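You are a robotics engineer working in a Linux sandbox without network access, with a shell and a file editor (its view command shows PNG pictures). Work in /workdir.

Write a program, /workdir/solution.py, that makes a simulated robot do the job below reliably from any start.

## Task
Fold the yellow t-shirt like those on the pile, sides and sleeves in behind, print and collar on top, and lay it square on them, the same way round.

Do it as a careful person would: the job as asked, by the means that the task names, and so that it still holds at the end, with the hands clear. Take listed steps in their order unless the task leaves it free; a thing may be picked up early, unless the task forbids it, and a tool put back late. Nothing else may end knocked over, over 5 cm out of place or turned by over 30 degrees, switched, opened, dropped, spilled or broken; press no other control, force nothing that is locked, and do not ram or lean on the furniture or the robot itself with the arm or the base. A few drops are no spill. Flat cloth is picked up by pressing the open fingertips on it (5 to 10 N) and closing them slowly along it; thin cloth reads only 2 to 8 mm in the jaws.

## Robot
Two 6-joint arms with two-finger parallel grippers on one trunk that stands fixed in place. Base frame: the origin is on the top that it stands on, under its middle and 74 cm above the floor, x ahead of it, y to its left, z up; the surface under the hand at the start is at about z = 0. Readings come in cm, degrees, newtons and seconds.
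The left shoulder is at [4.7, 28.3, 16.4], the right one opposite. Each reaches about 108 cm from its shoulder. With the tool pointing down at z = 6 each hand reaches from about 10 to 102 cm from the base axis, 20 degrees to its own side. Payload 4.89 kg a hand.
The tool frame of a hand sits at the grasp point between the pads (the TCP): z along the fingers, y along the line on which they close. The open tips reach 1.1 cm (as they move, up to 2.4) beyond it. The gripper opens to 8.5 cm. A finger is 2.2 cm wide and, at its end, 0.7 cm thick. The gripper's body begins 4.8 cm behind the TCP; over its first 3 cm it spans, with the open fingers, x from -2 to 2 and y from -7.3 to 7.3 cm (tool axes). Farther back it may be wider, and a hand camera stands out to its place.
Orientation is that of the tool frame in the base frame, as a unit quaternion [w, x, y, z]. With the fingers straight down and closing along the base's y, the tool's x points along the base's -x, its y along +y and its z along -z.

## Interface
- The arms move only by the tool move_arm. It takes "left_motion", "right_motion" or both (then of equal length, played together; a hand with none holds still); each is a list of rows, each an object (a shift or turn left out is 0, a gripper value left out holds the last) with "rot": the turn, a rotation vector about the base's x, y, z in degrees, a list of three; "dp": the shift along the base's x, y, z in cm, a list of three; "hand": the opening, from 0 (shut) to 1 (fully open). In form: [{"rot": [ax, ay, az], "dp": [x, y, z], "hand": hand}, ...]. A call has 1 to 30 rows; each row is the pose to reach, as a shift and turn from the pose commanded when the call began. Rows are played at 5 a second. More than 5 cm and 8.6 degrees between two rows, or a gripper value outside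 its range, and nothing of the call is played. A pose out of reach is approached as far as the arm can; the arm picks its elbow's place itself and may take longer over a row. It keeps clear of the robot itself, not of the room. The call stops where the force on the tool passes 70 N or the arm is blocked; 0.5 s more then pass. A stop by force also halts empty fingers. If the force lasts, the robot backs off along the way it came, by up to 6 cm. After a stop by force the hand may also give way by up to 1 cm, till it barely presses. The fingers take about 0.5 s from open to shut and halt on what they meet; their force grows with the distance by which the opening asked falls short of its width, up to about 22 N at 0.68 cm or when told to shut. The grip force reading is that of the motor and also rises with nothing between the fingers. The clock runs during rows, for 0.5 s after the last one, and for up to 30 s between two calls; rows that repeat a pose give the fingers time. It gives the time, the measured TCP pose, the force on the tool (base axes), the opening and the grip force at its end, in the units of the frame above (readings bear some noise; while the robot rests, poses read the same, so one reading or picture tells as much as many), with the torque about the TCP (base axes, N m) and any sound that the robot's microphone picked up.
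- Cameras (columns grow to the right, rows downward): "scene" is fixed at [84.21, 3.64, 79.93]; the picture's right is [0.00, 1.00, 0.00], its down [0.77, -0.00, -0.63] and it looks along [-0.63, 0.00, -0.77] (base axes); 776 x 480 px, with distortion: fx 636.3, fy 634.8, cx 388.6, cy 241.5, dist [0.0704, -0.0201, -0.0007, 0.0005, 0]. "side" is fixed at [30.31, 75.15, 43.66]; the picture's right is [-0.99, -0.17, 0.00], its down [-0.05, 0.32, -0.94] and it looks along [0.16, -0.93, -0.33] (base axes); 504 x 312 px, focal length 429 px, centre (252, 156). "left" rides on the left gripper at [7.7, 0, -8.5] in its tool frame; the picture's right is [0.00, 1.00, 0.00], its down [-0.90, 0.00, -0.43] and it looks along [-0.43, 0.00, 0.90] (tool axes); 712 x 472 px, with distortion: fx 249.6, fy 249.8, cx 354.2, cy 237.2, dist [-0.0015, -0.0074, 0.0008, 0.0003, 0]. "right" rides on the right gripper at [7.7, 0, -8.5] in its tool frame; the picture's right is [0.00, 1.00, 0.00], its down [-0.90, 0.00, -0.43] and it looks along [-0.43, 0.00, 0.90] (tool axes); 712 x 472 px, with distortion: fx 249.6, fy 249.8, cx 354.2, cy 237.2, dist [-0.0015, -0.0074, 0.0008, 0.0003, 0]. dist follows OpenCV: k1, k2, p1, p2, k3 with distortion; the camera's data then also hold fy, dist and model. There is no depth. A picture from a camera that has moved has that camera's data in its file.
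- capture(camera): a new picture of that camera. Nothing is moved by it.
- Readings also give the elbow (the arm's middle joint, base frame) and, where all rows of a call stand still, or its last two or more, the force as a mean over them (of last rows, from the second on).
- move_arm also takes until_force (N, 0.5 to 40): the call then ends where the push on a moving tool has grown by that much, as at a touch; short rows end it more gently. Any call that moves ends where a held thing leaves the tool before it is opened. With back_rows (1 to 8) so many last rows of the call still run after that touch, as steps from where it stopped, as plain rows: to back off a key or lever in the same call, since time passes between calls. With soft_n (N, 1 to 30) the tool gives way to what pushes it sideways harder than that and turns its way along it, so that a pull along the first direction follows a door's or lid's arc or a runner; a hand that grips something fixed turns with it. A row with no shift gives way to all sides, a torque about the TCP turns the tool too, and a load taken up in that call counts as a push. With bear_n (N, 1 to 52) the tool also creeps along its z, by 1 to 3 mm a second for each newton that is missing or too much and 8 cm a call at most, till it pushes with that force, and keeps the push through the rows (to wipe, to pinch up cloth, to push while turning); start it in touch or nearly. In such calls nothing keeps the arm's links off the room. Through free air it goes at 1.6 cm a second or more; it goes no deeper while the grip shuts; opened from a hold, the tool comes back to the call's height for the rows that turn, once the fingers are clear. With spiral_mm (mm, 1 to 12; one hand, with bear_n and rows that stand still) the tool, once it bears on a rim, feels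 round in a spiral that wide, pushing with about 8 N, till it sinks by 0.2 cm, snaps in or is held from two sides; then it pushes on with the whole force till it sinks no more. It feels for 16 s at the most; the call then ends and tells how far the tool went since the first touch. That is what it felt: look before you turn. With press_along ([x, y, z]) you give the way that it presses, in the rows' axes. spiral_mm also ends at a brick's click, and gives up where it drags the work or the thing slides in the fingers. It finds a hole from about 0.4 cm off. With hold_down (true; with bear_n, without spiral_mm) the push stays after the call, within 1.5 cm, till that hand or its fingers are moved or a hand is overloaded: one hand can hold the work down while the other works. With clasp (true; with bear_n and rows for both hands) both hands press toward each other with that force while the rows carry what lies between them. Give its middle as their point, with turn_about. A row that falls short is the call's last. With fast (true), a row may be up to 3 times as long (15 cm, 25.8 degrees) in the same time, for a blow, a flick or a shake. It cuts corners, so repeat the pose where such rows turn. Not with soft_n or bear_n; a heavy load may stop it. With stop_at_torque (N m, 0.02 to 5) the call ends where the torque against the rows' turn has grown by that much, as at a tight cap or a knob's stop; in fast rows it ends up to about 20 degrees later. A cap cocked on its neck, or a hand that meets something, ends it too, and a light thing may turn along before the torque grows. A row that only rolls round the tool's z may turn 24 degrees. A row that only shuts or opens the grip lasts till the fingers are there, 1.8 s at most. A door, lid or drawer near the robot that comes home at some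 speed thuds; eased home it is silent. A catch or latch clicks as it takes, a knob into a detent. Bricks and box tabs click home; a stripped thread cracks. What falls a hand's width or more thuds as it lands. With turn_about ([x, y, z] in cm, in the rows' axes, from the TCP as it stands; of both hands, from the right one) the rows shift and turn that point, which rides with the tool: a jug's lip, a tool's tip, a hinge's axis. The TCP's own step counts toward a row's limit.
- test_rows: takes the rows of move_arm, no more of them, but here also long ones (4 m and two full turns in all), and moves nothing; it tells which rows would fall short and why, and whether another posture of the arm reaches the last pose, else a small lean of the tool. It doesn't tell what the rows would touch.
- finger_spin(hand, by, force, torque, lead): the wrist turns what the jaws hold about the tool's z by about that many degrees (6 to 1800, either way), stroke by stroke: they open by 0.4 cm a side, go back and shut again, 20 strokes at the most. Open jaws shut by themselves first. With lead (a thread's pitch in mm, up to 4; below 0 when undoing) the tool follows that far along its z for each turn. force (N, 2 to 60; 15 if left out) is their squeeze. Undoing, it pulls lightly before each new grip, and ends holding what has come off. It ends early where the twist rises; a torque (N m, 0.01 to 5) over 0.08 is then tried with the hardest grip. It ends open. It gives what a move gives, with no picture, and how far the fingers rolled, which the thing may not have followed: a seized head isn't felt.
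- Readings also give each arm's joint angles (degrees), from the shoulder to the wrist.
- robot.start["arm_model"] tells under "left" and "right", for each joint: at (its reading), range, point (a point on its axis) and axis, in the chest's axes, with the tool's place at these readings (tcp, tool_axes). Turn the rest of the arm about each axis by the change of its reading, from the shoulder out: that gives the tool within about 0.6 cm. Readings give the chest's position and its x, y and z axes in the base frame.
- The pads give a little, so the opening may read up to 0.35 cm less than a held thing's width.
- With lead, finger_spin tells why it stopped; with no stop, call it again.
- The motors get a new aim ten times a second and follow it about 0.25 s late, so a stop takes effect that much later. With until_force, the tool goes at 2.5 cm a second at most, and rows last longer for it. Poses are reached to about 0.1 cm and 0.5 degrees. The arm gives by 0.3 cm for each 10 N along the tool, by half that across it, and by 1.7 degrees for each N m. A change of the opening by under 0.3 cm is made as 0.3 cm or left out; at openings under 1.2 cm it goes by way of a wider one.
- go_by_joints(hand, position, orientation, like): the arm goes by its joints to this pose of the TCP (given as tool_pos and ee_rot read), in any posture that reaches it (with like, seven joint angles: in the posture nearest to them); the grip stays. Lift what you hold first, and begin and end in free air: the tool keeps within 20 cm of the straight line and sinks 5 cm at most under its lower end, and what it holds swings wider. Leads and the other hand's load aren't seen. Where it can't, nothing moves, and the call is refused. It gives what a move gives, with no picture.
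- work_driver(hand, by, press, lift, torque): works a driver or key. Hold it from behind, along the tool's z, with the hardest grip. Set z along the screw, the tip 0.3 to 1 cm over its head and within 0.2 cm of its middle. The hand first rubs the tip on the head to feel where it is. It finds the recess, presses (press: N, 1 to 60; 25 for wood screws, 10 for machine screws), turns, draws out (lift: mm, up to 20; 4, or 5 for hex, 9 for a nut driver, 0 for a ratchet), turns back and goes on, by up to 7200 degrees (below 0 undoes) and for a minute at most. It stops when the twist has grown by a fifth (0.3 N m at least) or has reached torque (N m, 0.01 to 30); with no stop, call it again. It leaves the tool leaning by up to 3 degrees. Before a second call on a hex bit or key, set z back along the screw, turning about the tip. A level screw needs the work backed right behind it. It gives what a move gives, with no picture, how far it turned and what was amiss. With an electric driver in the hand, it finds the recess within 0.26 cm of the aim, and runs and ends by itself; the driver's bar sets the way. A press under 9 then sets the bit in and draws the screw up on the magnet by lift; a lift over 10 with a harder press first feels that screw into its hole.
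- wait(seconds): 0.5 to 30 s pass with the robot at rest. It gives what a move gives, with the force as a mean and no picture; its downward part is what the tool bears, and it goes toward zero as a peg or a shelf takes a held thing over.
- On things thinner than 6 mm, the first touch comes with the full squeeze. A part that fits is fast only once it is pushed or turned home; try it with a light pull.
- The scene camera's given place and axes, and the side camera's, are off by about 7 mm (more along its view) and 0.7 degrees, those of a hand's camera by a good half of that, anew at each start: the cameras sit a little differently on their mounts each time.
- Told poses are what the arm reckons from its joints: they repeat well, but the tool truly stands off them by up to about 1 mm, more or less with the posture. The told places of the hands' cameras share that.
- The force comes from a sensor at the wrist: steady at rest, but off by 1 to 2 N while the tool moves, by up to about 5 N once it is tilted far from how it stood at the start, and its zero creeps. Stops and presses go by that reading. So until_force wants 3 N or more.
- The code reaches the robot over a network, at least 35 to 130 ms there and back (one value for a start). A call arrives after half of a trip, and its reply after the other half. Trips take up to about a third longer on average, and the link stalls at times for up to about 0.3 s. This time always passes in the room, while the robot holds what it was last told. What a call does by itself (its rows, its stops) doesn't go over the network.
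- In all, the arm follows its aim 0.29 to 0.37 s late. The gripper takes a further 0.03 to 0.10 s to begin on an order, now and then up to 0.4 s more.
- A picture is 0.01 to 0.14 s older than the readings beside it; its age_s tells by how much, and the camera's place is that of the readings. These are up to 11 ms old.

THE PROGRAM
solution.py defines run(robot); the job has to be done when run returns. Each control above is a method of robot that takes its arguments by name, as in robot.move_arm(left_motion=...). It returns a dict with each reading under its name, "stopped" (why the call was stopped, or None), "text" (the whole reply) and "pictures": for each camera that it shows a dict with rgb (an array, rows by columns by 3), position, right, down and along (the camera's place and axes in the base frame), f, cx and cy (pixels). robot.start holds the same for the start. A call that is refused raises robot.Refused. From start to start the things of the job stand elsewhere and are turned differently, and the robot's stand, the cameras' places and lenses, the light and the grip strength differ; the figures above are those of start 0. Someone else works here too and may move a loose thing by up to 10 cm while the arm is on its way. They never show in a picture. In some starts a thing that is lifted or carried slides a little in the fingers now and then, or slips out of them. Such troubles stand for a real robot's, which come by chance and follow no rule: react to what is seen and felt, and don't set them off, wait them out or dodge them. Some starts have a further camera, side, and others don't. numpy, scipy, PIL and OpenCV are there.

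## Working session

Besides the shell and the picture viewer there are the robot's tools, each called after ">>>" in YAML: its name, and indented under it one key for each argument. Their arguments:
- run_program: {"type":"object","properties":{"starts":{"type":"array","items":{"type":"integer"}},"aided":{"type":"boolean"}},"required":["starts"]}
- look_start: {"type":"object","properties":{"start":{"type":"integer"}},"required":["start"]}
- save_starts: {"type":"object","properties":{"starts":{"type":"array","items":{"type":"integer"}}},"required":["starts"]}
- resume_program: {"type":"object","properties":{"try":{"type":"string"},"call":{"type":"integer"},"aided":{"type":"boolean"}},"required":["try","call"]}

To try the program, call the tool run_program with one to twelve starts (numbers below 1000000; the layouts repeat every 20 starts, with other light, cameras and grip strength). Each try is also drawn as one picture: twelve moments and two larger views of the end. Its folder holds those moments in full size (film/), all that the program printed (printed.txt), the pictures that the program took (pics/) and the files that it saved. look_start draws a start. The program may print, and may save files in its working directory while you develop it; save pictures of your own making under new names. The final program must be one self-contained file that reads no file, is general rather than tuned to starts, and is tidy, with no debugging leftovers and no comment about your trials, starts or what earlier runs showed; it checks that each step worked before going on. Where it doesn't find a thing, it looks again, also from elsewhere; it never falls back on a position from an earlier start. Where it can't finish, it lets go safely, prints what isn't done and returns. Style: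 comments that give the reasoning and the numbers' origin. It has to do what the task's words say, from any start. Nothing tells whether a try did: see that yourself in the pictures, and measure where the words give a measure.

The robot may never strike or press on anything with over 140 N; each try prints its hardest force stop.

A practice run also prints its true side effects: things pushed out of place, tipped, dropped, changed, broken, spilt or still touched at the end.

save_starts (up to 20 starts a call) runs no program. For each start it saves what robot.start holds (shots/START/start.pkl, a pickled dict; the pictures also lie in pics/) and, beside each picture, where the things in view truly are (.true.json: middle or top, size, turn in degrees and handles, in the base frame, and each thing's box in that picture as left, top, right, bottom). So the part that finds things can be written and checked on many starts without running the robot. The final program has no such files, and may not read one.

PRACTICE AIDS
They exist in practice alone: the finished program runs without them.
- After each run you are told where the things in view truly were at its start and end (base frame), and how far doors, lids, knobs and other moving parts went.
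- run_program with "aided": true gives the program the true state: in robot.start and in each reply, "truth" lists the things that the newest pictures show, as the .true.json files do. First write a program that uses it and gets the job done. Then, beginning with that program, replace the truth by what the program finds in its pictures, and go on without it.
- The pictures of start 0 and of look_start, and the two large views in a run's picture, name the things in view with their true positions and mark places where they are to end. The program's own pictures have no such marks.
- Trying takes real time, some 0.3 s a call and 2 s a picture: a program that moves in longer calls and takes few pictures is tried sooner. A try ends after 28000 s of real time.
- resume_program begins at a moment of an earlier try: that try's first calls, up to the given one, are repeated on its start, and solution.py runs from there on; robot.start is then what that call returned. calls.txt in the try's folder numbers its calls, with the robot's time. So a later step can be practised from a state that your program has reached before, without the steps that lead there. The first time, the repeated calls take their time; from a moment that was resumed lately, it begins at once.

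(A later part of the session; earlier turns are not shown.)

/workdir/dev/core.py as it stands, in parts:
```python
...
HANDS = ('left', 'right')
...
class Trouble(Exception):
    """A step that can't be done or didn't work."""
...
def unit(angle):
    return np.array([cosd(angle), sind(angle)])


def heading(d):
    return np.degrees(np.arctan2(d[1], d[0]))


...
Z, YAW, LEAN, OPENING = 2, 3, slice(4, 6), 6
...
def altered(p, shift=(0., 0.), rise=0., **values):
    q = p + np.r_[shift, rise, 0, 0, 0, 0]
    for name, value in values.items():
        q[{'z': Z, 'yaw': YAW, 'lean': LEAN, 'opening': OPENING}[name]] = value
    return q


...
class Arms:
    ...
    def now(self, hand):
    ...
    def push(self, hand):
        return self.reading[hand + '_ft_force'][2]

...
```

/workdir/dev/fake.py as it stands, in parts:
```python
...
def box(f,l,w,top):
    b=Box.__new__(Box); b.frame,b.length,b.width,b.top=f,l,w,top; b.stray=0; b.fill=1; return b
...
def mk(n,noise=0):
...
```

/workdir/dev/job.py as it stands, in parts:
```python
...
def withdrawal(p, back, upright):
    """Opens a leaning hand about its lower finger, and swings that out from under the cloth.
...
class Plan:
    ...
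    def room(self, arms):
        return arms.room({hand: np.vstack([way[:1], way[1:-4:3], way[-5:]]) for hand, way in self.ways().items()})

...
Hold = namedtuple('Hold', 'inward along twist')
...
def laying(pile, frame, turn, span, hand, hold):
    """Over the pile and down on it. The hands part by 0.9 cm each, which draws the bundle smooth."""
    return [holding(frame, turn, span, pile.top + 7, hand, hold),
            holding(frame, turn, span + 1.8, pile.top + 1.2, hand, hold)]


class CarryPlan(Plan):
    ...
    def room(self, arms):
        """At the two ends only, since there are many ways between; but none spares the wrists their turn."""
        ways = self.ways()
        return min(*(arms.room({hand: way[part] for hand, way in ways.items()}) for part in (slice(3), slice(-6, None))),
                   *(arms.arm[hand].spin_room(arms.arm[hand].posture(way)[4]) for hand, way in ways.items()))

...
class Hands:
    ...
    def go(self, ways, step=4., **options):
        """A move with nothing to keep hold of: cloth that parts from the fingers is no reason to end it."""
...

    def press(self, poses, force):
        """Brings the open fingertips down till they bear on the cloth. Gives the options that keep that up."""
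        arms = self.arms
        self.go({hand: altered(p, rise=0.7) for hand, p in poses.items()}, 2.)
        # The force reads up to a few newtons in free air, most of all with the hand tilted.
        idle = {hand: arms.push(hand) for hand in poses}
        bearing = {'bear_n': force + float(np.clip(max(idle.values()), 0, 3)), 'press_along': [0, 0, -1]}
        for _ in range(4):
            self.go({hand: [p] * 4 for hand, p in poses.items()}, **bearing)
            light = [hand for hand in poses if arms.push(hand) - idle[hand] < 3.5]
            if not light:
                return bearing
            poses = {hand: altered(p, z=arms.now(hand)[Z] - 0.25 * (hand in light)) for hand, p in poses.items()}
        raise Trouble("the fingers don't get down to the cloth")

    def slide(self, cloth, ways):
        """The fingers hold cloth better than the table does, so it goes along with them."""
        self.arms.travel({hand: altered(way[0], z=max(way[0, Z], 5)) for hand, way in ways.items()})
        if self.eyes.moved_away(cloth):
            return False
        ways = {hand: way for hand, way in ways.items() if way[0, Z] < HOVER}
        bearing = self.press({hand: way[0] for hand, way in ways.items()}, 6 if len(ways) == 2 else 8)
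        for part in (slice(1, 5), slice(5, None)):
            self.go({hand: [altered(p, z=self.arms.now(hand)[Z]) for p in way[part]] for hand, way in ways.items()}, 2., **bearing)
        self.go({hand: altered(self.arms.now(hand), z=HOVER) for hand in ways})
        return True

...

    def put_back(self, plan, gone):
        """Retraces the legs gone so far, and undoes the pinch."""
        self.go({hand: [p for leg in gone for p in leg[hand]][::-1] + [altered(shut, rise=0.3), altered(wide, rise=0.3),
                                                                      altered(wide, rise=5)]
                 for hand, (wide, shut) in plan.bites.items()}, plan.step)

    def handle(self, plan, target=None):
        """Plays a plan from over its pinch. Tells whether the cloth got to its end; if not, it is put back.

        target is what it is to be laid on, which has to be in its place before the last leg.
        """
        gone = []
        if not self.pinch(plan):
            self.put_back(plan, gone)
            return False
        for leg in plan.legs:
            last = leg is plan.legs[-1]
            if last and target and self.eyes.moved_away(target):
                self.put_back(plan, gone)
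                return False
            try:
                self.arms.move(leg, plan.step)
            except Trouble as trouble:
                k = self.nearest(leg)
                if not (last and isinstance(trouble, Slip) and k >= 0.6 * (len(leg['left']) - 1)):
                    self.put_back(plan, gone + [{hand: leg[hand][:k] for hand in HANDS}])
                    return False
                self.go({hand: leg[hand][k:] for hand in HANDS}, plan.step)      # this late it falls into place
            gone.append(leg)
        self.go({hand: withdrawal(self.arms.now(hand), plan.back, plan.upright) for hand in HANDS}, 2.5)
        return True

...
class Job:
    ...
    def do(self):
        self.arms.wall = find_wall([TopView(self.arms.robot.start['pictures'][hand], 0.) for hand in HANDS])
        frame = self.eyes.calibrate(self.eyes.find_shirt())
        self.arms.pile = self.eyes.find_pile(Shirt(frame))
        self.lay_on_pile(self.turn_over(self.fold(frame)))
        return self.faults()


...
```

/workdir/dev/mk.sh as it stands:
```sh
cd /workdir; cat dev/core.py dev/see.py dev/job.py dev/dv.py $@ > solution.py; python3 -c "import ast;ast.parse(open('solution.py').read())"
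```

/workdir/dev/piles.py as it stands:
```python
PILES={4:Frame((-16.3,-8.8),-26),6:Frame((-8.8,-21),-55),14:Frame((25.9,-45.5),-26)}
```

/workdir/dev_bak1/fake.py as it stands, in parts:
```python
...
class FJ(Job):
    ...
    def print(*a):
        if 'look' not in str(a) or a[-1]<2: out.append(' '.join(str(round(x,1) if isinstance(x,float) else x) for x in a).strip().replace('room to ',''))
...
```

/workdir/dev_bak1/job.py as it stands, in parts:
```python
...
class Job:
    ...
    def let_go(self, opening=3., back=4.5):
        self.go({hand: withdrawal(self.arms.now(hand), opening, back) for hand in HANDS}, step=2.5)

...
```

View /workdir/pics/m.png

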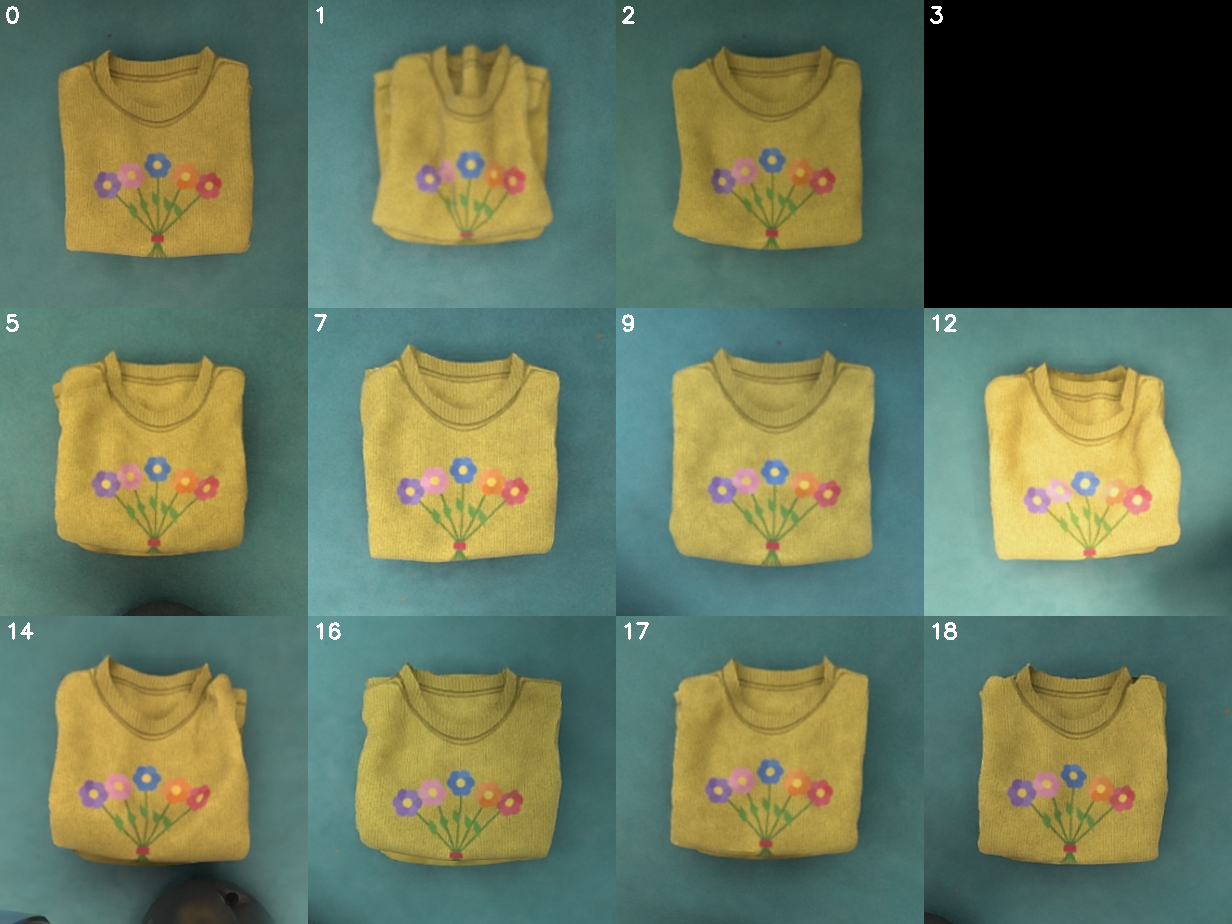

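```bash
cd /workdir && sed -n '/SEE strip/,$p' runs/028_start1/log.txt | grep -v "true\|agreement" | cut -c1-170; tail -12 runs/028_start3/calls.txt | cut -c1-400
```

```text
   SEE strip [37.99  8.35] 24.43 37.82 16.82 0.63 0.98 0.96
[84.3] travel | l [ 18.8   7.3   4.9 -65.3] F[0.  0.8 0.5] w3.76 | r [ 24.7  -5.4   4.9 114.7] F[ 0.4 -0.2 -0.3] w3.84
   allowed 2.4
[87.1] press | l [ 18.9   7.4   0.6 -65.7] F[0.  0.5 1.2] w3.76 | r [ 24.7  -5.4   0.5 114.5] F[ 0.7  0.5 -0.3] w3.84
[88.6] press | l [ 18.9   7.3   0.2 -65.8] F[-0.7  1.7  6.6] w3.8 | r [ 24.9  -5.3   0.1 114.5] F[ 1.4  1.  10.1] w3.97
[91.3] pinch | l [ 20.3   8.    0.4 -65.5] F[-2.7 -1.   8.4] w0.44 | r [ 25.9  -4.7   0.4 114.1] F[-2.8 -0.9  8.7] w0.63
[96.4] handle | l [ 47.2  20.4   2.  -65.7] F[0.4 1.5 0.2] w0.44 | r [ 53.1   7.4   1.9 114.7] F[-0.1  1.   1.4] w0.48
[99.7] handle | l [ 50.9  22.   12.  -65.6] F[-0.8 -0.1  0.4] w2.88 | r [ 56.7   9.1  12.  114.7] F[ 0.5  0.2 -0.3] w2.88
   grip 0 (40, 0, 0) (40, 0, 0)
[103.5] travel | l [28.  36.  22.   0.1] F[-0.3 -0.3 -0.6] w2.88 | r [52.2 14.8 24.1 24.5] F[0.6 0.1 0.3] w8.48
   SEE folded_shirt [46.11 11.84] 24.67 19.34 17.27 0.51 0.97 0.99
   PLACE 2 (array([45., 12.]), 173.544006772761)
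[107.5] travel | l [28.  36.  22.  -0.1] F[-0.4 -0.8 -0.3] w2.88 | r [ 46.1  11.8   5.  -21.2] F[ 0.3  0.4 -1. ] w8.48
[110.0] press | l [28.  36.  22.  -0.1] F[-1.  -0.8 -0.4] w2.88 | r [ 46.1  11.9   0.3 -21.2] F[ 0.1 -0.3  0.6] w8.48
[111.5] press | l [28.  36.  22.  -0.1] F[-0.8 -0.9 -0.3] w2.88 | r [ 46.2  11.9  -0.4 -21.3] F[-0.7 -0.1  8.7] w8.57
[114.6] slide | l [28.  36.  22.  -0.1] F[-0.5 -0.7  0. ] w2.88 | r [45.6 11.8 -0.5 52.9] F[0.6 0.3 8. ] w8.63
[117.7] slide | l [28.  36.  22.  -0.1] F[-0.5 -0.9 -0.1] w2.88 | r [ 45.   12.   -0.5 128. ] F[ 0.6 -0.1  9.1] w8.67
[118.9] slide | l [28.  36.  22.  -0.1] F[-0.5 -1.  -0.1] w2.88 | r [ 44.9  12.1   8.6 128.3] F[ 0.6 -0.2 -1.4] w8.48
   TROUBLE in move a move was stopped: stopped in row 4 (right hand): the held thing left the tool; the commanded pose is now the measured one
[119.8] slide | l [28.  36.  22.  -0.1] F[-0.6 -0.7 -0.3] w2.88 | r [ 45.1  12.   12.1 127.8] F[ 0.2  0.1 -1.4] w8.48
[124.5] travel | l [28.  36.  22.  -0.1] F[-0.5 -0.6 -0.2] w2.88 | r [51.  11.4 24.1 -6.1] F[-0.2 -0.6 -0.5] w8.48
   SEE folded_shirt [45.29 12.13] 170.88 19.14 17.11 0.57 0.96 1.0
[129.8] travel | l [ 39.6  20.1   6.  -98.9] F[-1.1 -2.   1.3] w8.08 | r [37.4  6.2  6.  80.5] F[ 0.4  0.9 -1. ] w8.19
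   allowed 2.4
[132.4] press | l [ 39.6  20.2   1.7 -99.6] F[-1.2 -0.9  1. ] w8.08 | r [37.4  6.3  1.7 81. ] F[ 0.5  0.3 -0.9] w8.19
[134.5] press | l [ 39.6  20.1   0.8 -98.8] F[-1.9 -1.4  3.8] w8.13 | r [37.3  6.3  0.5 80.9] F[-1.5  0.9  3.8] w8.17
[136.0] press | l [ 39.7  20.1   0.5 -99.4] F[-3.7 -0.1  5.9] w8.19 | r [37.5  6.3  0.2 80.9] F[-1.5  1.9  3.6] w8.23
[138.7] pinch | l [ 42.6  19.6   0.5 -99.1] F[-3.2 -1.9  9.3] w0.76 | r [40.4  6.   0.4 80.7] F[-1.3  1.1 10.1] w0.8
[141.4] handle | l [ 51.3  18.3  17.6 -99. ] F[-0.7 -0.2  0.1] w0.67 | r [49.1  4.2 17.4 81.1] F[-0.3 -0.3 -1.2] w0.76
[143.5] handle | l [ 35.   20.9  17.9 -99. ] F[-0.6  0.4  0. ] w0.67 | r [32.7  7.1 17.9 81.1] F[ 0.5 -0.1 -0.5] w0.76
[147.8] handle | l [ 51.6  18.2   1.2 -99. ] F[-0.2  1.4  2.9] w0.67 | r [49.5  4.4  1.3 80.9] F[-0.3  0.6  4.2] w0.76
[151.6] handle | l [ 56.4  17.4  12.  -98.9] F[ 0.2 -0.5  0.6] w2.92 | r [54.3  3.6 11.8 80.8] F[ 0.3 -0.6 -0.8] w2.92
[155.5] travel | l [28. 36. 22. -0.] F[ 0.  -0.8  0. ] w2.92 | r [ 51.8 -29.2  24.1  -6.7] F[ 0.   0.2 -0.5] w8.53
   SEE pile [ 45.8  -28.49] -6.43 17.97 16.29 0.33 0.96 1.0
[159.7] travel | l [28. 36. 22.  0.] F[-0.4  0.3  0.4] w2.92 | r [51.3 11.2 24.2 -8.6] F[-0.1  0.4 -0.6] w8.53
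   SEE turned_shirt [46.14 12.09] -9.9 17.7 16.54 0.16 0.99 1.0
   grip 0 (40, 0, 0) (40, 0, 0)
[164.0] travel | l [ 48.4  18.3   6.7 -10.1] F[-0.3  0.4  1.8] w5.88 | r [ 46.3   5.5   6.7 -10.2] F[-0.8 -0.9 -1.5] w5.88
   allowed 5.87
[166.6] press | l [ 48.4  18.2   2.5 -10. ] F[-0.4  0.6  1.9] w5.88 | r [ 46.2   5.6   2.4 -10.2] F[-0.6 -0.3 -2.3] w5.88
[168.0] press | l [ 48.4  18.2   1.7 -10.1] F[-0.6  0.6  1.9] w5.84 | r [46.2  5.5  1.  -9.6] F[-0.8 -3.8  2.8] w6.05
[170.0] press | l [48.5 18.3  1.4 -9.6] F[0.1 2.6 5.4] w5.92 | r [ 46.2   5.6   0.6 -10. ] F[-1.4 -3.6  1.9] w6.05
[172.8] pinch | l [48.1 16.2  0.6 -9.9] F[-0.4  3.3  8.1] w0.8 | r [46.7  7.4  0.5 -9.8] F[-0.2 -4.7 13.4] w0.4
   POOR PINCH
[174.5] put_back | l [48.3 18.2  6.5 -9.9] F[-1.4  0.6  1.6] w5.84 | r [46.   5.7  6.1 -9.7] F[-0.2 -0.5 -2.1] w5.88
   PUT BACK
[177.6] travel | l [28.  35.9 21.9 -0.1] F[ 0.3 -0.4  0.2] w3.04 | r [ 51.9 -29.2  24.2  -6.7] F[ 0.5  1.  -0.2] w8.27
   SEE pile [ 45.83 -28.48] -6.67 17.98 16.32 0.33 0.96 1.0
[181.7] travel | l [28.  36.  22.  -0.1] F[-0.4  0.1 -0.2] w3.04 | r [52.1 11.1 24.1 -9.9] F[ 0.   0.6 -0.9] w8.27
   SEE turned_shirt [46.28 11.88] -9.13 17.7 14.44 0.84 0.97 0.99
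   grip 0 (40, 0, 0) (40, 0, 0)
[185.8] travel | l [48.3 17.   6.7 -8.8] F[-1.6  0.5  1.8] w5.84 | r [46.6  6.3  6.7 -9.3] F[-1.  -0.6 -2.3] w5.92
   allowed 3.77
[188.4] press | l [48.4 17.   2.4 -9.5] F[-1.3  0.6  2.1] w5.84 | r [46.6  6.4  2.4 -8.9] F[-0.3  0.2 -2.2] w5.92
[189.9] press | l [48.3 17.   1.6 -8.9] F[-1.8  0.9  1.4] w5.84 | r [46.7  6.3  1.  -9.3] F[ 0.7 -2.6  1.1] w6.05
[191.4] press | l [48.4 17.   1.3 -8.9] F[-1.4  3.2  5.7] w5.92 | r [46.6  6.4  0.3 -9.3] F[-0.2 -2.4  2.2] w6.15
[194.1] pinch | l [48.  15.1  0.6 -9.4] F[-1.2  3.8  9.3] w0.8 | r [47.   8.3  0.6 -9. ] F[-0.3 -4.7 11.1] w0.53
   POOR PINCH
[195.8] put_back | l [48.2 16.9  6.5 -9.3] F[-1.2  0.7  1.5] w5.88 | r [46.5  6.4  6.2 -9. ] F[-0.3 -0.6 -3.3] w5.88
   PUT BACK
[198.9] travel | l [28.  35.9 22.   0.1] F[-0.3 -0.1  0.3] w3.04 | r [ 51.9 -29.1  24.1  -6.9] F[ 0.5 -0.4 -0.2] w8.53
   SEE pile [ 45.86 -28.51] -6.57 17.97 16.25 0.35 0.95 1.0
[203.0] travel | l [28.  36.1 22.   0.2] F[0.2 0.3 0. ] w3.04 | r [52.3 10.9 24.2 -9.1] F[ 0.2 -0.5 -0.1] w8.53
   SEE turned_shirt [46.21 11.58] -10.37 17.59 13.64 1.11 0.95 1.0
   grip 0 (40, 0, 0) (40, 0, 0)
[207.2] travel | l [ 48.3  16.2   6.8 -10.5] F[-0.3  0.8  2.2] w5.84 | r [ 46.5   6.4   6.7 -10.2] F[-0.4 -1.1 -2.7] w5.84
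   allowed 2.96
[209.7] press | l [ 48.3  16.3   2.4 -10.5] F[-0.7  0.9  1.5] w5.84 | r [ 46.5   6.5   2.5 -10.1] F[-0.7 -0.9 -2.7] w5.84
[211.2] press | l [ 48.2  16.3   1.7 -10.5] F[-1.7  0.3  2. ] w5.84 | r [ 46.4   6.4   1.  -10.8] F[-1.2 -3.7  3.4] w6.01
[212.7] press | l [ 48.3  16.4   1.5 -10.3] F[-1.9  2.5  6.2] w5.88 | r [ 46.5   6.6   0.5 -10.2] F[-0.3 -1.7  1.2] w6.05
[215.4] pinch | l [ 48.   14.3   0.7 -10.2] F[-0.7  3.6  8.9] w0.67 | r [ 46.9   8.4   0.6 -10.2] F[-1.3 -4.9 10.4] w0.63
[217.1] handle | l [ 47.8  14.3  10.9 -10.3] F[-0.9  1.1  1.3] w0.63 | r [ 46.7   8.4  10.6 -10.7] F[-1.1 -0.8 -3.7] w0.63
[221.5] handle | l [ 47.4 -25.7  11.1  -6.6] F[-1.3  1.   2. ] w0.63 | r [ 46.7 -31.6  11.2  -6.2] F[-0.5 -0.7 -3.2] w0.63
[224.2] handle | l [ 47.6 -24.8   5.3  -6.6] F[-1.1  1.6  2.4] w0.63 | r [ 46.6 -32.6   5.3  -6.7] F[-0.6 -0.9 -1.8] w0.63
[226.9] handle | l [ 48.  -20.3  13.1  -6.5] F[-0.7  0.1  1.6] w2.88 | r [ 46.1 -37.   13.1  -6.9] F[-0.9  0.  -2.6] w2.92
[230.8] travel | l [28.  35.9 22.  -0.2] F[-0.4 -0.1  0.7] w2.88 | r [ 52.  -29.2  24.2  -6.6] F[-0.3 -0.7 -0.9] w8.48
   SEE shirt_on_the_pile [ 46.07 -28.43] -6.25 17.27 15.62 0.32 0.95 1.0
PRINT The shirt lies folded on the pile.
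real 1477.88 cpu 7.23
76 143.8 s capture
77 147.9 s move_arm
78 148.0 s test_rows
79 149.1 s wait
80 149.1 s capture
81 149.2 s capture
82 150.5 s move_arm
83 152.0 s move_arm
84 153.5 s move_arm
85 154.7 s move_arm
86 161.8 s move_arm
87 164.4 s move_arm
```

```bash
cd /workdir && grep -n "press\|pinch" runs/028_start*/log.txt | awk -F: '{print $1}' | sort | uniq -c; for s in 0 2 5 7 9 12 14 16 17 18; do echo "== $s"; sed -n '/SEE folded_shirt/,$p' runs/028_start$s/log.txt | grep "press\|pinch" | tail -n +3 | cut -c1-150; done
```

```text
     18 runs/028_start0/log.txt
     29 runs/028_start1/log.txt
     20 runs/028_start12/log.txt
     21 runs/028_start14/log.txt
     21 runs/028_start16/log.txt
     20 runs/028_start17/log.txt
     19 runs/028_start18/log.txt
     20 runs/028_start2/log.txt
     18 runs/028_start3/log.txt
     20 runs/028_start5/log.txt
     20 runs/028_start7/log.txt
     19 runs/028_start9/log.txt
== 0
[117.2] press | l [  42.7   18.6    1.7 -122.8] F[-0.2  0.9 -1. ] w8.04 | r [35.2  6.8  1.7 57.2] F[ 0.6 -1.2  0. ] w8.25
[119.5] press | l [  42.7   18.6    0.5 -123.4] F[-2.   2.9  3.3] w8.19 | r [35.   7.   0.6 56.8] F[-1.7  0.   4.1] w8.28
[122.4] pinch | l [  45.4   16.9    0.6 -122.5] F[-2.5  1.8  8.1] w0.88 | r [37.8  5.3  0.5 57.1] F[-1.2  0.7  7.3] w0.92
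[151.1] press | l [ 50.6  13.2   2.4 -34.9] F[-0.7 -0.2 -0.6] w5.88 | r [ 43.1   2.4   2.4 -34.8] F[ 1.7 -0.4 -1.1] w5.88
[152.7] press | l [ 50.7  13.3   1.3 -34.8] F[0.3 2.2 3.8] w6.0 | r [ 43.    2.4   1.3 -34.9] F[ 1.5 -1.7  2. ] w6.0
[154.2] press | l [ 50.6  13.2   1.1 -34.8] F[0.  1.9 3.6] w6.04 | r [ 43.    2.4   0.9 -35. ] F[-0.1 -1.9  3.5] w6.12
[156.9] pinch | l [ 49.4  11.7   0.6 -34.7] F[0.9 1.6 6.1] w0.88 | r [ 44.2   4.    0.6 -34.6] F[-0.2 -2.6  6.7] w0.83
== 2
[117.7] press | l [  43.6    6.1    1.7 -110.7] F[-0.2  1.  -0.6] w8.07 | r [38.6 -7.   1.7 69.4] F[-0.3 -0.4  1.1] w8.25
[119.2] press | l [  43.6    6.1    0.5 -110.8] F[-1.3  1.2  2.6] w8.15 | r [38.7 -6.9  0.8 69.4] F[-0.9 -0.2  4.5] w8.25
[120.7] press | l [  43.6    6.1    0.  -110.8] F[-2.6  1.   2.8] w8.21 | r [38.6 -7.   0.6 69.4] F[-2.4  1.4  6.4] w8.11
[122.2] press | l [  43.6    6.1   -0.4 -110.3] F[-1.8  3.4  3.4] w8.28 | r [38.7 -7.   0.5 69.4] F[-2.1  0.8  5.1] w8.11
[124.8] pinch | l [  46.4    5.     0.4 -110.8] F[-3.8  0.9 10.7] w0.72 | r [41.5 -8.   0.6 69.6] F[-2.7  1.5 10. ] w0.76
[153.4] press | l [ 52.4   2.5   2.4 -22. ] F[-0.7  0.2 -0.1] w5.83 | r [ 47.4  -9.6   2.5 -22.4] F[-0.9 -0.4  2.5] w5.79
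[154.9] press | l [ 52.4   2.6   1.1 -22.6] F[-0.2  2.6  3.7] w5.93 | r [ 47.4  -9.7   1.6 -22.4] F[-0.9  0.1  2.5] w5.79
[156.3] press | l [ 52.4   2.5   0.9 -22.6] F[0.  3.5 5.2] w5.97 | r [ 47.3  -9.7   1.3 -22.3] F[-1.2 -2.7  6.4] w5.87
[159.0] pinch | l [ 51.7   0.7   0.5 -22.3] F[0.8 3.9 8.9] w0.8 | r [ 48.1  -7.8   0.7 -22.3] F[-2.1 -2.7 10.6] w0.68
== 5
[167.4] press | l [ 38.4  11.9   1.7 -64.1] F[ 0.2 -0.1  0.5] w8.03 | r [ 44.6  -0.6   1.7 116. ] F[0.7 0.9 0.1] w8.25
[168.9] press | l [ 38.3  11.9   0.7 -63.7] F[-1.7 -0.9  4.4] w8.12 | r [ 44.4  -0.7   0.6 116.2] F[-0.9 -0.7  4. ] w8.12
[172.3] pinch | l [ 41.2  13.2   0.6 -63.8] F[-0.9 -1.   8.6] w0.79 | r [ 47.2   0.8   0.6 116.2] F[-0.7  0.7  7.3] w0.84
[204.7] press | l [  47.4   15.6    2.5 -153.6] F[-1.   1.1 -0.4] w5.87 | r [53.2  3.9  2.4 26.6] F[-0.8  0.4  1.8] w5.96
[206.2] press | l [  47.3   15.7    1.2 -153.6] F[-2.1  2.3  3. ] w5.96 | r [53.2  3.9  1.7 26.2] F[-1.4 -0.5  4.2] w5.96
[207.8] press | l [  47.4   15.7    0.8 -153.7] F[-1.2  3.8  4.2] w6.05 | r [53.3  3.9  1.3 26.5] F[ 0.5 -1.8  5.5] w6.05
[210.6] pinch | l [  48.3   13.9    0.6 -153.5] F[-1.3  3.6  9.5] w0.84 | r [52.4  5.6  0.7 26.4] F[ 0.9 -3.6  9.5] w0.77
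== 7
[138.0] press | l [ 38.6  14.    1.7 -97.1] F[ 0.5 -0.6  1.3] w8.04 | r [36.9  0.1  1.6 83.1] F[ 0.3 -1.1 -0.3] w8.25
[139.5] press | l [ 38.5  14.    0.8 -96.8] F[-0.6  0.2  4.5] w8.12 | r [36.8  0.1  0.5 83.3] F[-1.5  0.6  4.1] w8.16
[141.1] press | l [ 38.6  13.9   0.5 -96.7] F[-1.8 -1.   5.4] w8.2 | r [36.9  0.1  0.2 82.7] F[-1.3  0.1  4.2] w8.25
[143.9] pinch | l [ 41.7  13.6   0.6 -97.1] F[-1.6 -1.6  9.9] w0.8 | r [40.  -0.2  0.4 83. ] F[ 0.7 -0.8 14. ] w0.84
[173.0] press | l [47.8 12.3  2.5 -7.5] F[ 1.1 -0.3  1.3] w5.84 | r [46.1 -0.8  2.4 -7.7] F[ 0.1 -0.7  1. ] w5.8
[174.5] press | l [47.9 12.4  1.4 -7.5] F[0.7 1.8 4.8] w5.92 | r [46.1 -0.8  1.4 -7.6] F[-0.8 -2.6  5.3] w5.88
[177.3] pinch | l [47.5 10.4  0.6 -7.8] F[1.1 1.9 7.8] w0.88 | r [46.3  1.3  0.6 -7.3] F[-0.2 -2.8  7.3] w0.69
== 9
[152.1] press | l [ 29.2   0.5   1.7 -64.8] F[-0.4  0.8  1.1] w8.08 | r [ 35.2 -12.1   1.7 115.5] F[-0.7 -0.7  0.4] w8.22
[154.3] press | l [ 29.    0.5   0.7 -64.3] F[-3.5  0.4  5. ] w8.15 | r [ 35.1 -12.    0.6 116.2] F[-1.9 -2.9  4. ] w8.12
[156.9] pinch | l [ 31.8   1.8   0.5 -64.2] F[-2.7 -1.  10.3] w0.73 | r [ 37.9 -10.7   0.6 115.5] F[-2.7 -2.3  9.2] w0.8
[187.6] press | l [  37.2    4.4    2.4 -154.1] F[-0.9 -0.2 -0.2] w5.92 | r [43.1 -7.8  2.4 26.1] F[-0.8  0.8  0.4] w5.77
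[189.0] press | l [  37.1    4.6    1.2 -154.1] F[-1.2  2.4  3.6] w5.95 | r [43.2 -7.9  1.4 26.2] F[-0.6 -1.8  4.5] w5.81
[191.7] pinch | l [  38.     2.6    0.6 -153.9] F[-1.6  3.   7.4] w0.77 | r [42.3 -6.   0.6 25.7] F[-0.1 -1.6  7.1] w0.73
== 12
[143.0] press | l [  50.2   15.7    1.7 -128.5] F[-1.1  0.5  0.1] w8.04 | r [41.6  4.7  1.7 51.4] F[ 0.2 -1.2  0.2] w8.25
[145.3] press | l [  50.3   15.9    0.7 -128.7] F[-3.   2.2  4.9] w8.12 | r [41.5  4.9  0.5 52. ] F[-2.8  0.8  4.9] w8.16
[148.2] pinch | l [  52.6   13.9    0.6 -128.1] F[-3.4  2.   8.4] w0.88 | r [44.   2.9  0.6 51.3] F[-2.4  0.4  9. ] w0.8
[179.4] press | l [ 57.7   9.6   2.4 -38.5] F[-0.6 -0.3 -0.2] w5.88 | r [ 49.2  -1.    2.4 -38.9] F[-2.5 -1.   0.6] w5.84
[181.0] press | l [ 57.8   9.7   1.3 -39. ] F[0.  1.1 4. ] w5.96 | r [ 49.1  -1.    1.5 -38.9] F[-3.3 -1.3  3.6] w5.84
[182.6] press | l [ 57.6   9.6   1.2 -38.6] F[0.7 1.  3.6] w6.01 | r [ 49.1  -0.9   1.2 -38.4] F[-4.4 -2.2  4.4] w5.92
[185.4] pinch | l [ 56.4   8.    0.6 -38.7] F[1.3 1.2 6.2] w0.84 | r [ 50.5   0.6   0.5 -38.7] F[-4.3 -2.3  8.2] w0.69
== 14
[152.6] press | l [28.  36.  21.9 -0. ] F[ 1.3 -1.3  1.4] w2.89 | r [ 46.4  -6.7  -0.6 127.4] F[-0.7  0.2  8.1] w8.55
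[171.9] press | l [ 36.7   0.1   1.8 -83.3] F[ 0.1 -0.5  0.6] w8.03 | r [ 38.4 -13.8   1.7  96.6] F[ 0.1  0.5 -0.8] w8.21
[174.1] press | l [ 36.7  -0.    0.7 -83.3] F[-1.4 -1.1  4.4] w8.1 | r [ 38.3 -13.9   0.5  96.6] F[-2.2  0.1  3.6] w8.18
[176.9] pinch | l [ 39.9   0.4   0.6 -83.2] F[-1.8 -0.7 10.1] w0.7 | r [ 41.4 -13.4   0.4  96.7] F[-1.3  1.   7. ] w0.78
[211.4] press | l [  45.6    0.6    2.5 -170. ] F[-0.4 -2.4  0.3] w5.81 | r [ 47.8 -12.8   2.4   9.5] F[0.6 0.9 2.1] w5.92
[212.9] press | l [  45.6    0.7    1.2 -170.6] F[-0.7  0.3  3.6] w5.88 | r [ 47.9 -12.8   1.7  10.1] F[0.6 0.4 2.8] w5.92
[214.5] press | l [  45.6    0.6    0.8 -170.6] F[-1.1  0.6  4.3] w5.92 | r [ 47.9 -12.9   1.4   9.5] F[ 1.3 -1.7  6.4] w5.96
[217.3] pinch | l [  45.9   -1.4    0.6 -169.9] F[ 0.5 -0.2  7.8] w0.55 | r [ 47.6 -10.8   0.6  10. ] F[ 0.8 -1.5  9.2] w0.67
== 16
[168.7] press | l [ 35.6  -4.3   1.7 -55.4] F[ 1.2 -0.5 -0.4] w8.05 | r [ 43.4 -15.9   1.7 124.6] F[-1.3 -0.2  1.8] w8.22
[170.2] press | l [ 35.4  -4.4   0.5 -55.5] F[-1.  -2.6  3.5] w8.22 | r [ 43.3 -15.9   0.9 124.6] F[-0.9 -0.3  1.2] w8.22
[171.8] press | l [ 35.5  -4.3   0.1 -56. ] F[-0.6 -2.7  3.1] w8.33 | r [ 43.4 -15.9   0.6 124.2] F[-3.7 -0.7  5.9] w8.29
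[174.8] pinch | l [ 38.1  -2.7   0.5 -55.7] F[-1.1 -1.9 16.6] w0.84 | r [ 45.9 -14.1   0.5 124.6] F[-2.1  0.2  9.1] w0.84
[206.3] press | l [  43.7    1.     2.5 -145.1] F[-0.7 -1.1  0.7] w5.88 | r [ 51.6 -10.3   2.4  34.6] F[-2.  -1.2  2.3] w5.84
[207.9] press | l [  43.5    1.1    1.3 -145.1] F[-1.8  0.8  5.1] w5.98 | r [ 51.6 -10.3   1.6  35.3] F[-1.8 -1.2  2.4] w5.84
[209.4] press | l [  43.7    1.     1.1 -144.6] F[-2.2  1.7  6.7] w6.09 | r [ 51.7 -10.5   1.3  34.7] F[ 0.2 -2.7  6.4] w5.92
[212.2] pinch | l [  44.8   -0.6    0.6 -145.1] F[-2.5  1.2  9.5] w0.8 | r [50.5 -8.7  0.6 35.1] F[ 0.1 -3.5  9.5] w0.84
== 17
[139.9] press | l [ 34.9   5.1   1.7 -57.4] F[1.7 1.4 0.4] w8.07 | r [ 42.4  -6.7   1.7 122.4] F[-1.1  0.6  0.3] w8.21
[142.1] press | l [ 34.9   5.    0.7 -57.5] F[0.1 0.  4.9] w8.15 | r [ 42.3  -6.8   0.6 122.5] F[-2.7 -0.8  4.1] w8.13
[144.9] pinch | l [ 37.5   6.7   0.7 -57.8] F[ 0.7 -0.4  9.9] w0.65 | r [ 45.1  -4.9   0.6 122.1] F[-0.5  0.8 10.7] w0.81
[176.8] press | l [  42.4    9.3    2.5 -143.8] F[-2.2  3.   1. ] w5.89 | r [50.4 -1.5  2.4 36.4] F[ 0.7 -1.3  0.8] w5.81
[178.4] press | l [  42.4    9.4    1.4 -144. ] F[-3.2  4.2  5.9] w5.91 | r [50.4 -1.7  1.5 36.2] F[ 0.  -2.4  4.1] w5.81
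[180.0] press | l [  42.5    9.2    1.3 -143.9] F[-2.8  4.9  4.9] w5.97 | r [50.4 -1.6  1.2 36.1] F[ 2.  -2.7  5. ] w5.89
[182.8] pinch | l [  43.6    7.7    0.6 -143.9] F[-3.9  5.2  7.3] w0.84 | r [49.2  0.1  0.6 36.3] F[ 2.2 -3.3  7.4] w0.89
== 18
[148.9] press | l [ 35.6  -2.6   1.7 -66.3] F[1.  0.3 1.5] w8.04 | r [ 41.3 -15.5   1.7 113.9] F[-1.1  0.4  0.7] w8.23
[151.0] press | l [ 35.6  -2.6   0.9 -65.9] F[1.2 1.1 3.9] w8.04 | r [ 41.1 -15.4   0.5 113.6] F[-2.9 -1.3  4.8] w8.17
[152.5] press | l [ 35.5  -2.7   0.7 -66.4] F[-1.8  1.1  6.2] w8.13 | r [ 41.3 -15.5   0.3 113.7] F[-3.4  0.   4.2] w8.17
[155.2] pinch | l [ 38.5  -1.4   0.6 -66.2] F[ 0.7  1.3 11.4] w0.8 | r [ 44.  -14.2   0.4 113.8] F[-3.3 -0.6  9.5] w0.71
[186.7] press | l [  44.7    0.9    2.4 -155.3] F[ 2.4 -1.2  0.1] w5.92 | r [ 50.1 -10.7   2.4  24.2] F[0.4 0.  0.9] w5.88
[188.2] press | l [  44.8    1.     1.2 -155.9] F[1.5 1.5 3.2] w6.01 | r [ 50.  -10.8   1.5  24.7] F[ 0.  -1.4  4.6] w5.92
[189.6] press | l [  44.7    1.     0.9 -155.5] F[2.4 2.8 4.7] w6.05 | r [ 50.1 -10.8   1.3  24.6] F[ 0.4 -2.4  5. ] w5.96
[192.3] pinch | l [  45.6   -0.9    0.5 -155.3] F[0.8 2.5 8.9] w0.63 | r [49.3 -9.   0.6 24.4] F[ 2.  -2.8  9.4] w0.76
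```

```bash
cd /workdir && ls runs/028_start1/pics | grep right | tail -22 | tr '\n' ' '; cat dev/mont.py; cat dev/vis.py
```

```text
136_right.json 136_right.png 139_right.json 139_right.png 145_right.json 145_right.png 154_right.json 154_right.png 157_right.json 157_right.png 163_right.json 163_right.png 169_right.json 169_right.png 172_right.json 172_right.png 175_right.json 175_right.png 177_right.json 177_right.png 181_right.json 181_right.png import sys,cv2,numpy as np,glob,os
# usage: mont.py out cols width files...
out,cols,w=sys.argv[1],int(sys.argv[2]),int(sys.argv[3]); fs=sys.argv[4:]
ims=[]
for f in fs:
    im=cv2.imread(f); h=int(w*im.shape[0]/im.shape[1]); im=cv2.resize(im,(w,h),interpolation=cv2.INTER_AREA if w<im.shape[1] else cv2.INTER_CUBIC)
    cv2.putText(im,'/'.join(f.split('/')[1:2]+f.split('/')[-1:])[:-4],(4,14),0,0.45,(255,255,255),1); ims.append(im)
H=max(i.shape[0] for i in ims); ims=[np.vstack([i,np.zeros((H-i.shape[0],w,3),np.uint8)]) for i in ims]
while len(ims)%cols: ims.append(np.zeros_like(ims[0]))
cv2.imwrite(out,np.vstack([np.hstack(ims[i:i+cols]) for i in range(0,len(ims),cols)]))
import numpy as np, cv2, json
def load(f):
    c=json.load(open(f[:-4]+'.json')); c['rgb']=cv2.imread(f)[:,:,::-1].copy(); return c
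def project(c,P):
    d=np.asarray(P,float)-np.array(c['position']); z=d@np.array(c['along']); x=d@np.array(c['right'])/z; y=d@np.array(c['down'])/z
    k1,k2,p1,p2,k3=c.get('dist',[0]*5); r2=x*x+y*y; s=1+k1*r2+k2*r2*r2+k3*r2**3
    xd=x*s+2*p1*x*y+p2*(r2+2*x*x); yd=y*s+p1*(r2+2*y*y)+2*p2*x*y
    bad=(z<=0)|(r2>3.2)
    return np.where(bad,-1e4,c['f']*xd+c['cx']), np.where(bad,-1e4,c.get('fy',c['f'])*yd+c['cy'])
def ortho(c,o,yaw,ur,vr,z=0.3,res=15,grid=True):
    # picture: u up, v to the left (as seen from above)
    u=np.array([np.cos(np.radians(yaw)),np.sin(np.radians(yaw))]); v=np.array([-u[1],u[0]])
    U,V=np.meshgrid(np.arange(ur[1],ur[0],-1/res),np.arange(vr[1],vr[0],-1/res),indexing='ij')
    P=np.dstack([o[0]+U*u[0]+V*v[0],o[1]+U*u[1]+V*v[1],np.full_like(U,z)])
    x,y=project(c,P); im=cv2.remap(c['rgb'],x.astype('f4'),y.astype('f4'),cv2.INTER_CUBIC)
    if grid:
        ov=im.copy()
        for a in range(int(np.ceil(ur[0]/5))*5,int(ur[1])+1,5):
            r=int((ur[1]-a)*res); cv2.line(ov,(0,r),(im.shape[1],r),(255,255,255),1); cv2.putText(im,str(a),(0,r-2),0,0.4,(255,255,255),1);cv2.putText(ov,str(a),(0,r-2),0,0.4,(255,255,255),1)
        for a in range(int(np.ceil(vr[0]/5))*5,int(vr[1])+1,5):
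            r=int((vr[1]-a)*res); cv2.line(ov,(r,0),(r,im.shape[0]),(255,255,255),1); cv2.putText(im,str(a),(r+2,12),0,0.4,(255,255,255),1);cv2.putText(ov,str(a),(r+2,12),0,0.4,(255,255,255),1)
        im=cv2.addWeighted(im,0.7,ov,0.3,0)
    return im
def save(f,im): cv2.imwrite(f,np.ascontiguousarray(im[:,:,::-1]))
```

```bash
cd /workdir && ls runs/028_start1/pics | grep "right.png" | tail -24 | tr '\n' ' '; python3 dev/mont.py pics/m.png 3 420 $(ls runs/028_start1/pics/*_right.png | tail -14 | head -12)
```

```text
052_right.png 062_right.png 068_right.png 079_right.png 083_right.png 095_right.png 100_right.png 108_right.png 110_right.png 113_right.png 118_right.png 121_right.png 127_right.png 136_right.png 139_right.png 145_right.png 154_right.png 157_right.png 163_right.png 169_right.png 172_right.png 175_right.png 177_right.png 181_right.png 
```

View /workdir/pics/m.png

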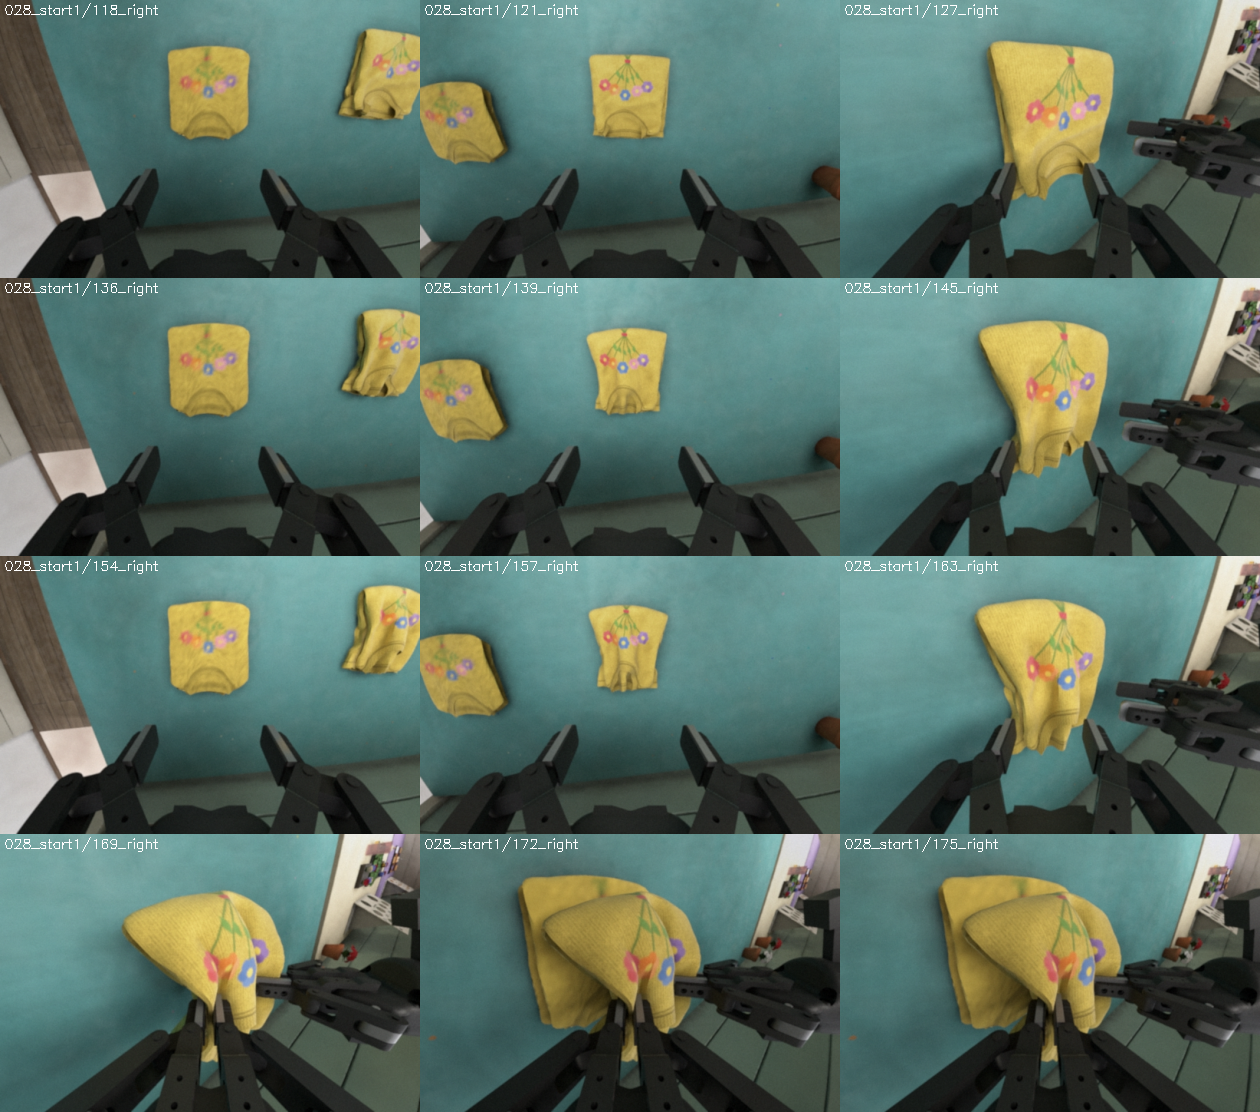

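```bash
cd /workdir && grep -h -i "grip\|hold\|lean" runs/023_start12/log.txt runs/019_start12/log.txt runs/019_start14/log.txt runs/023_start14/log.txt runs/02[0-2]_start1[24]/log.txt 2>/dev/null | head -12 | cut -c1-200; cat > dev/h1.py <<'E'
import sys; sys.argv=sys.argv[:1]+sys.argv[1:]
src=open('dev/fake.py').read().split("if __name__")[0]; exec(src)
for n in map(int,sys.argv[1:]):
    j=mk(n); arms=j.arms; pile=arms.pile=box(j.eyes.P,18.,16.35,4.1)
    print('layout',n,pile.frame.origin,pile.frame.yaw)
    for turn in (0,-90,90):
      for hand in HANDS:
        for tw in (0,180):
            T=[]
            for inw in (50,40,30,20,10):
                row=[]
                for al in range(-36,37,12):
                    over,laid=laying(pile,pile.frame,turn,(pile.length if turn else pile.width)+1,hand,Hold(inw,al,tw))
                    row.append(arms.room({hand:np.vstack([over,laid,withdrawal(laid,4.,False)[-4::3]])}))
                T.append(row)
            T=np.array(T)
            if T.max()>0 and (turn==0 or T[1,3]>0): print(' turn',turn,hand,'twist',tw); print(T if T[1,3]<2 else '   (40,0) ok %.1f'%T[1,3])
E
python3 dev/h1.py 12 14
```

```text
   grip {'left': (40, 0, 0), 'right': (10, 24, 0)}
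   grip {'left': (30, 0, 0), 'right': (40, 0, 180)}
   grip {'left': (40, 0, 180), 'right': (10, 24, 0)}
layout 12 [ 27.3 -23.9] -27.0
 turn 0 left twist 0
   (40,0) ok 17.9
 turn 0 left twist 180
[[ 2.8  3.6  2.3  0.9 -0.6 -2.  -0.4]
 [ 4.3  3.7  2.8  1.8  0.6 -0.8 -2. ]
 [ 4.4  4.1  3.4  2.6  1.7  0.4 -1. ]
 [ 4.7  4.6  4.1  3.5  2.7  1.6  0.4]
 [ 5.   5.2  4.9  4.4  3.6  2.7  1.6]]
 turn 0 right twist 0
[[-28.3 -13.1  -8.3  -8.4 -10.4  -8.1  -5.3]
 [-33.  -12.5  -9.2  -8.2  -9.2  -8.3  -4. ]
 [-26.6 -12.6  -9.8  -9.6 -10.3  -5.8  -2. ]
 [-19.5  -9.2  -9.4  -9.   -6.   -2.6   0.6]
 [-10.9  -7.   -4.1  -3.4  -1.7   0.7   3.3]]
 turn -90 right twist 180
   (40,0) ok 2.6
 turn 90 right twist 0
   (40,0) ok 15.7
 turn 90 right twist 180
   (40,0) ok 15.7
layout 14 [ 25.9 -45.5] -26.0
 turn 0 left twist 0
   (40,0) ok 11.4
 turn 0 left twist 180
   (40,0) ok 6.0
 turn 0 right twist 0
[[-10.5  -7.7  -4.2  -0.5   1.7   3.7   5.4]
 [ -9.8  -7.9  -4.8  -0.7   2.4   4.6   6.3]
 [ -9.5  -9.5  -5.4  -0.6   3.3   5.7   7.4]
 [ -7.8  -9.5  -6.1  -0.8   2.8   6.1   8.6]
 [ -9.1  -9.4  -6.   -1.    2.7   6.    9.1]]
 turn 0 right twist 180
[[-10.5  -7.7  -4.2  -0.5   1.7   3.7   5.4]
 [ -9.8  -7.9  -4.8  -0.7   2.4   4.6   6.3]
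 [ -9.5  -9.3  -5.4  -0.6   3.4   5.7   7.4]
 [ -7.8  -8.5  -6.1  -0.2   4.2   7.2   5.9]
 [ -9.1  -8.4  -6.    0.8   5.4   5.7   4.2]]
 turn 90 right twist 0
   (40,0) ok 15.1
 turn 90 right twist 180
   (40,0) ok 15.1
```

```bash
cd /workdir && python3 - <<'E'
p='dev/job.py'; s=open(p).read()
a=s.index("    def press(self, poses, force):"); b=s.index("    def slide(self, cloth, ways):")
s=s[:a]+'''    def press(self, poses, force):
        """Brings the open fingertips down till they bear on the cloth. Gives the options that keep that up."""
        arms = self.arms
        self.go({hand: altered(p, rise=0.7) for hand, p in poses.items()}, 2.)
        # The force reads up to a few newtons in free air, most of all with the hand tilted.
        idle = {hand: arms.push(hand) for hand in poses}
        bearing = {'bear_n': force + float(np.clip(max(idle.values()), 0, 3)), 'press_along': [0, 0, -1]}
        if any(p[LEAN].any() for p in poses.values()):
            # A leaning finger curls at about 4 N, so here the depth is set, and not the force.
            self.go({hand: [altered(p, rise=-0.55)] * 2 for hand, p in poses.items()})
            return bearing
        for _ in range(4):
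            self.go({hand: [p] * 4 for hand, p in poses.items()}, **bearing)
            if min(arms.push(hand) - idle[hand] for hand in poses) > 3:
                return bearing
            poses = {hand: altered(p, z=arms.now(hand)[Z] - 0.1) for hand, p in poses.items()}
        raise Trouble("the fingers don't get down to the cloth")

'''+s[b:]
a=s.index("    def put_back(self, plan, gone):"); b=s.index("    def handle(self, plan, target=None):")
s=s[:a]+'''    def let_go(self, plan):
        self.go({hand: withdrawal(self.arms.now(hand), plan.back, plan.upright) for hand in HANDS}, 2.5)

    def put_back(self, plan, gone):
        """Retraces the legs gone so far, draws out what the pinch has gathered, and lets go."""
        self.go({hand: [p for leg in gone for p in leg[hand]][::-1]
                 + [altered(shut, rise=1), altered(shut, unit(heading(wide - shut)), 0.6)]
                 for hand, (wide, shut) in plan.bites.items()}, plan.step)
        self.let_go(plan)

'''+s[b:]
s=s.replace('''        self.go({hand: withdrawal(self.arms.now(hand), plan.back, plan.upright) for hand in HANDS}, 2.5)
        return True''','''        self.let_go(plan)
        return True''')
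open(p,'w').write(s)
E
cat > dev/h2.py <<'E'
import sys
src=open('dev/fake.py').read().split("if __name__")[0]; exec(src)
j=mk(4); arms=j.arms
t0=arms.travel
def tr(goals):
    t=time.time(); print('travel',[arms.now(h) for h in HANDS],'->',[goals[h] for h in HANDS],'room',round(arms.room(goals),1),flush=True); t0(goals); print('   ',round(time.time()-t,1))
arms.travel=tr
try: j.do()
except Trouble as e: print(e)
E
OMP_NUM_THREADS=1 python3 dev/h2.py; ls runs/*_start4 -d; ls runs/*_start6 -d
```

```text
travel [array([53.5, 41.9, 27.9, -0. ,  0. ,  0. ,  8.5]), array([47.2, -5.5, 31.6, -0. ,  0. ,  0. ,  8.5])] -> [array([28., 36., 22.,  0.,  0.,  0.,  3.]), array([  20. ,    3.6,   34.1, -142.9,    6.4,    4.8,    8.5])] room 3.2
    0.0
travel [array([28., 36., 22., -0.,  0.,  0.,  3.]), array([  20. ,    3.6,   34.1, -142.9,    6.4,    4.8,    8.5])] -> [array([28., 36., 22.,  0.,  0.,  0.,  3.]), array([29.7, 10.9, 34.1, 37.1, -6.4, -4.8,  8.5])] room 7.5
    0.0
travel [array([28., 36., 22., -0.,  0.,  0.,  3.]), array([29.7, 10.9, 34.1, 37.1, -6.4, -4.8,  8.5])] -> [array([28., 36., 22.,  0.,  0.,  0.,  3.]), array([ -22.1,  -10.8,   24.1, -161. ,    7.6,    2.6,    8.5])] room 5.2
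there is no free way for the arms
runs/002_start4
runs/022_start4
runs/003_start6
runs/022_start6
```

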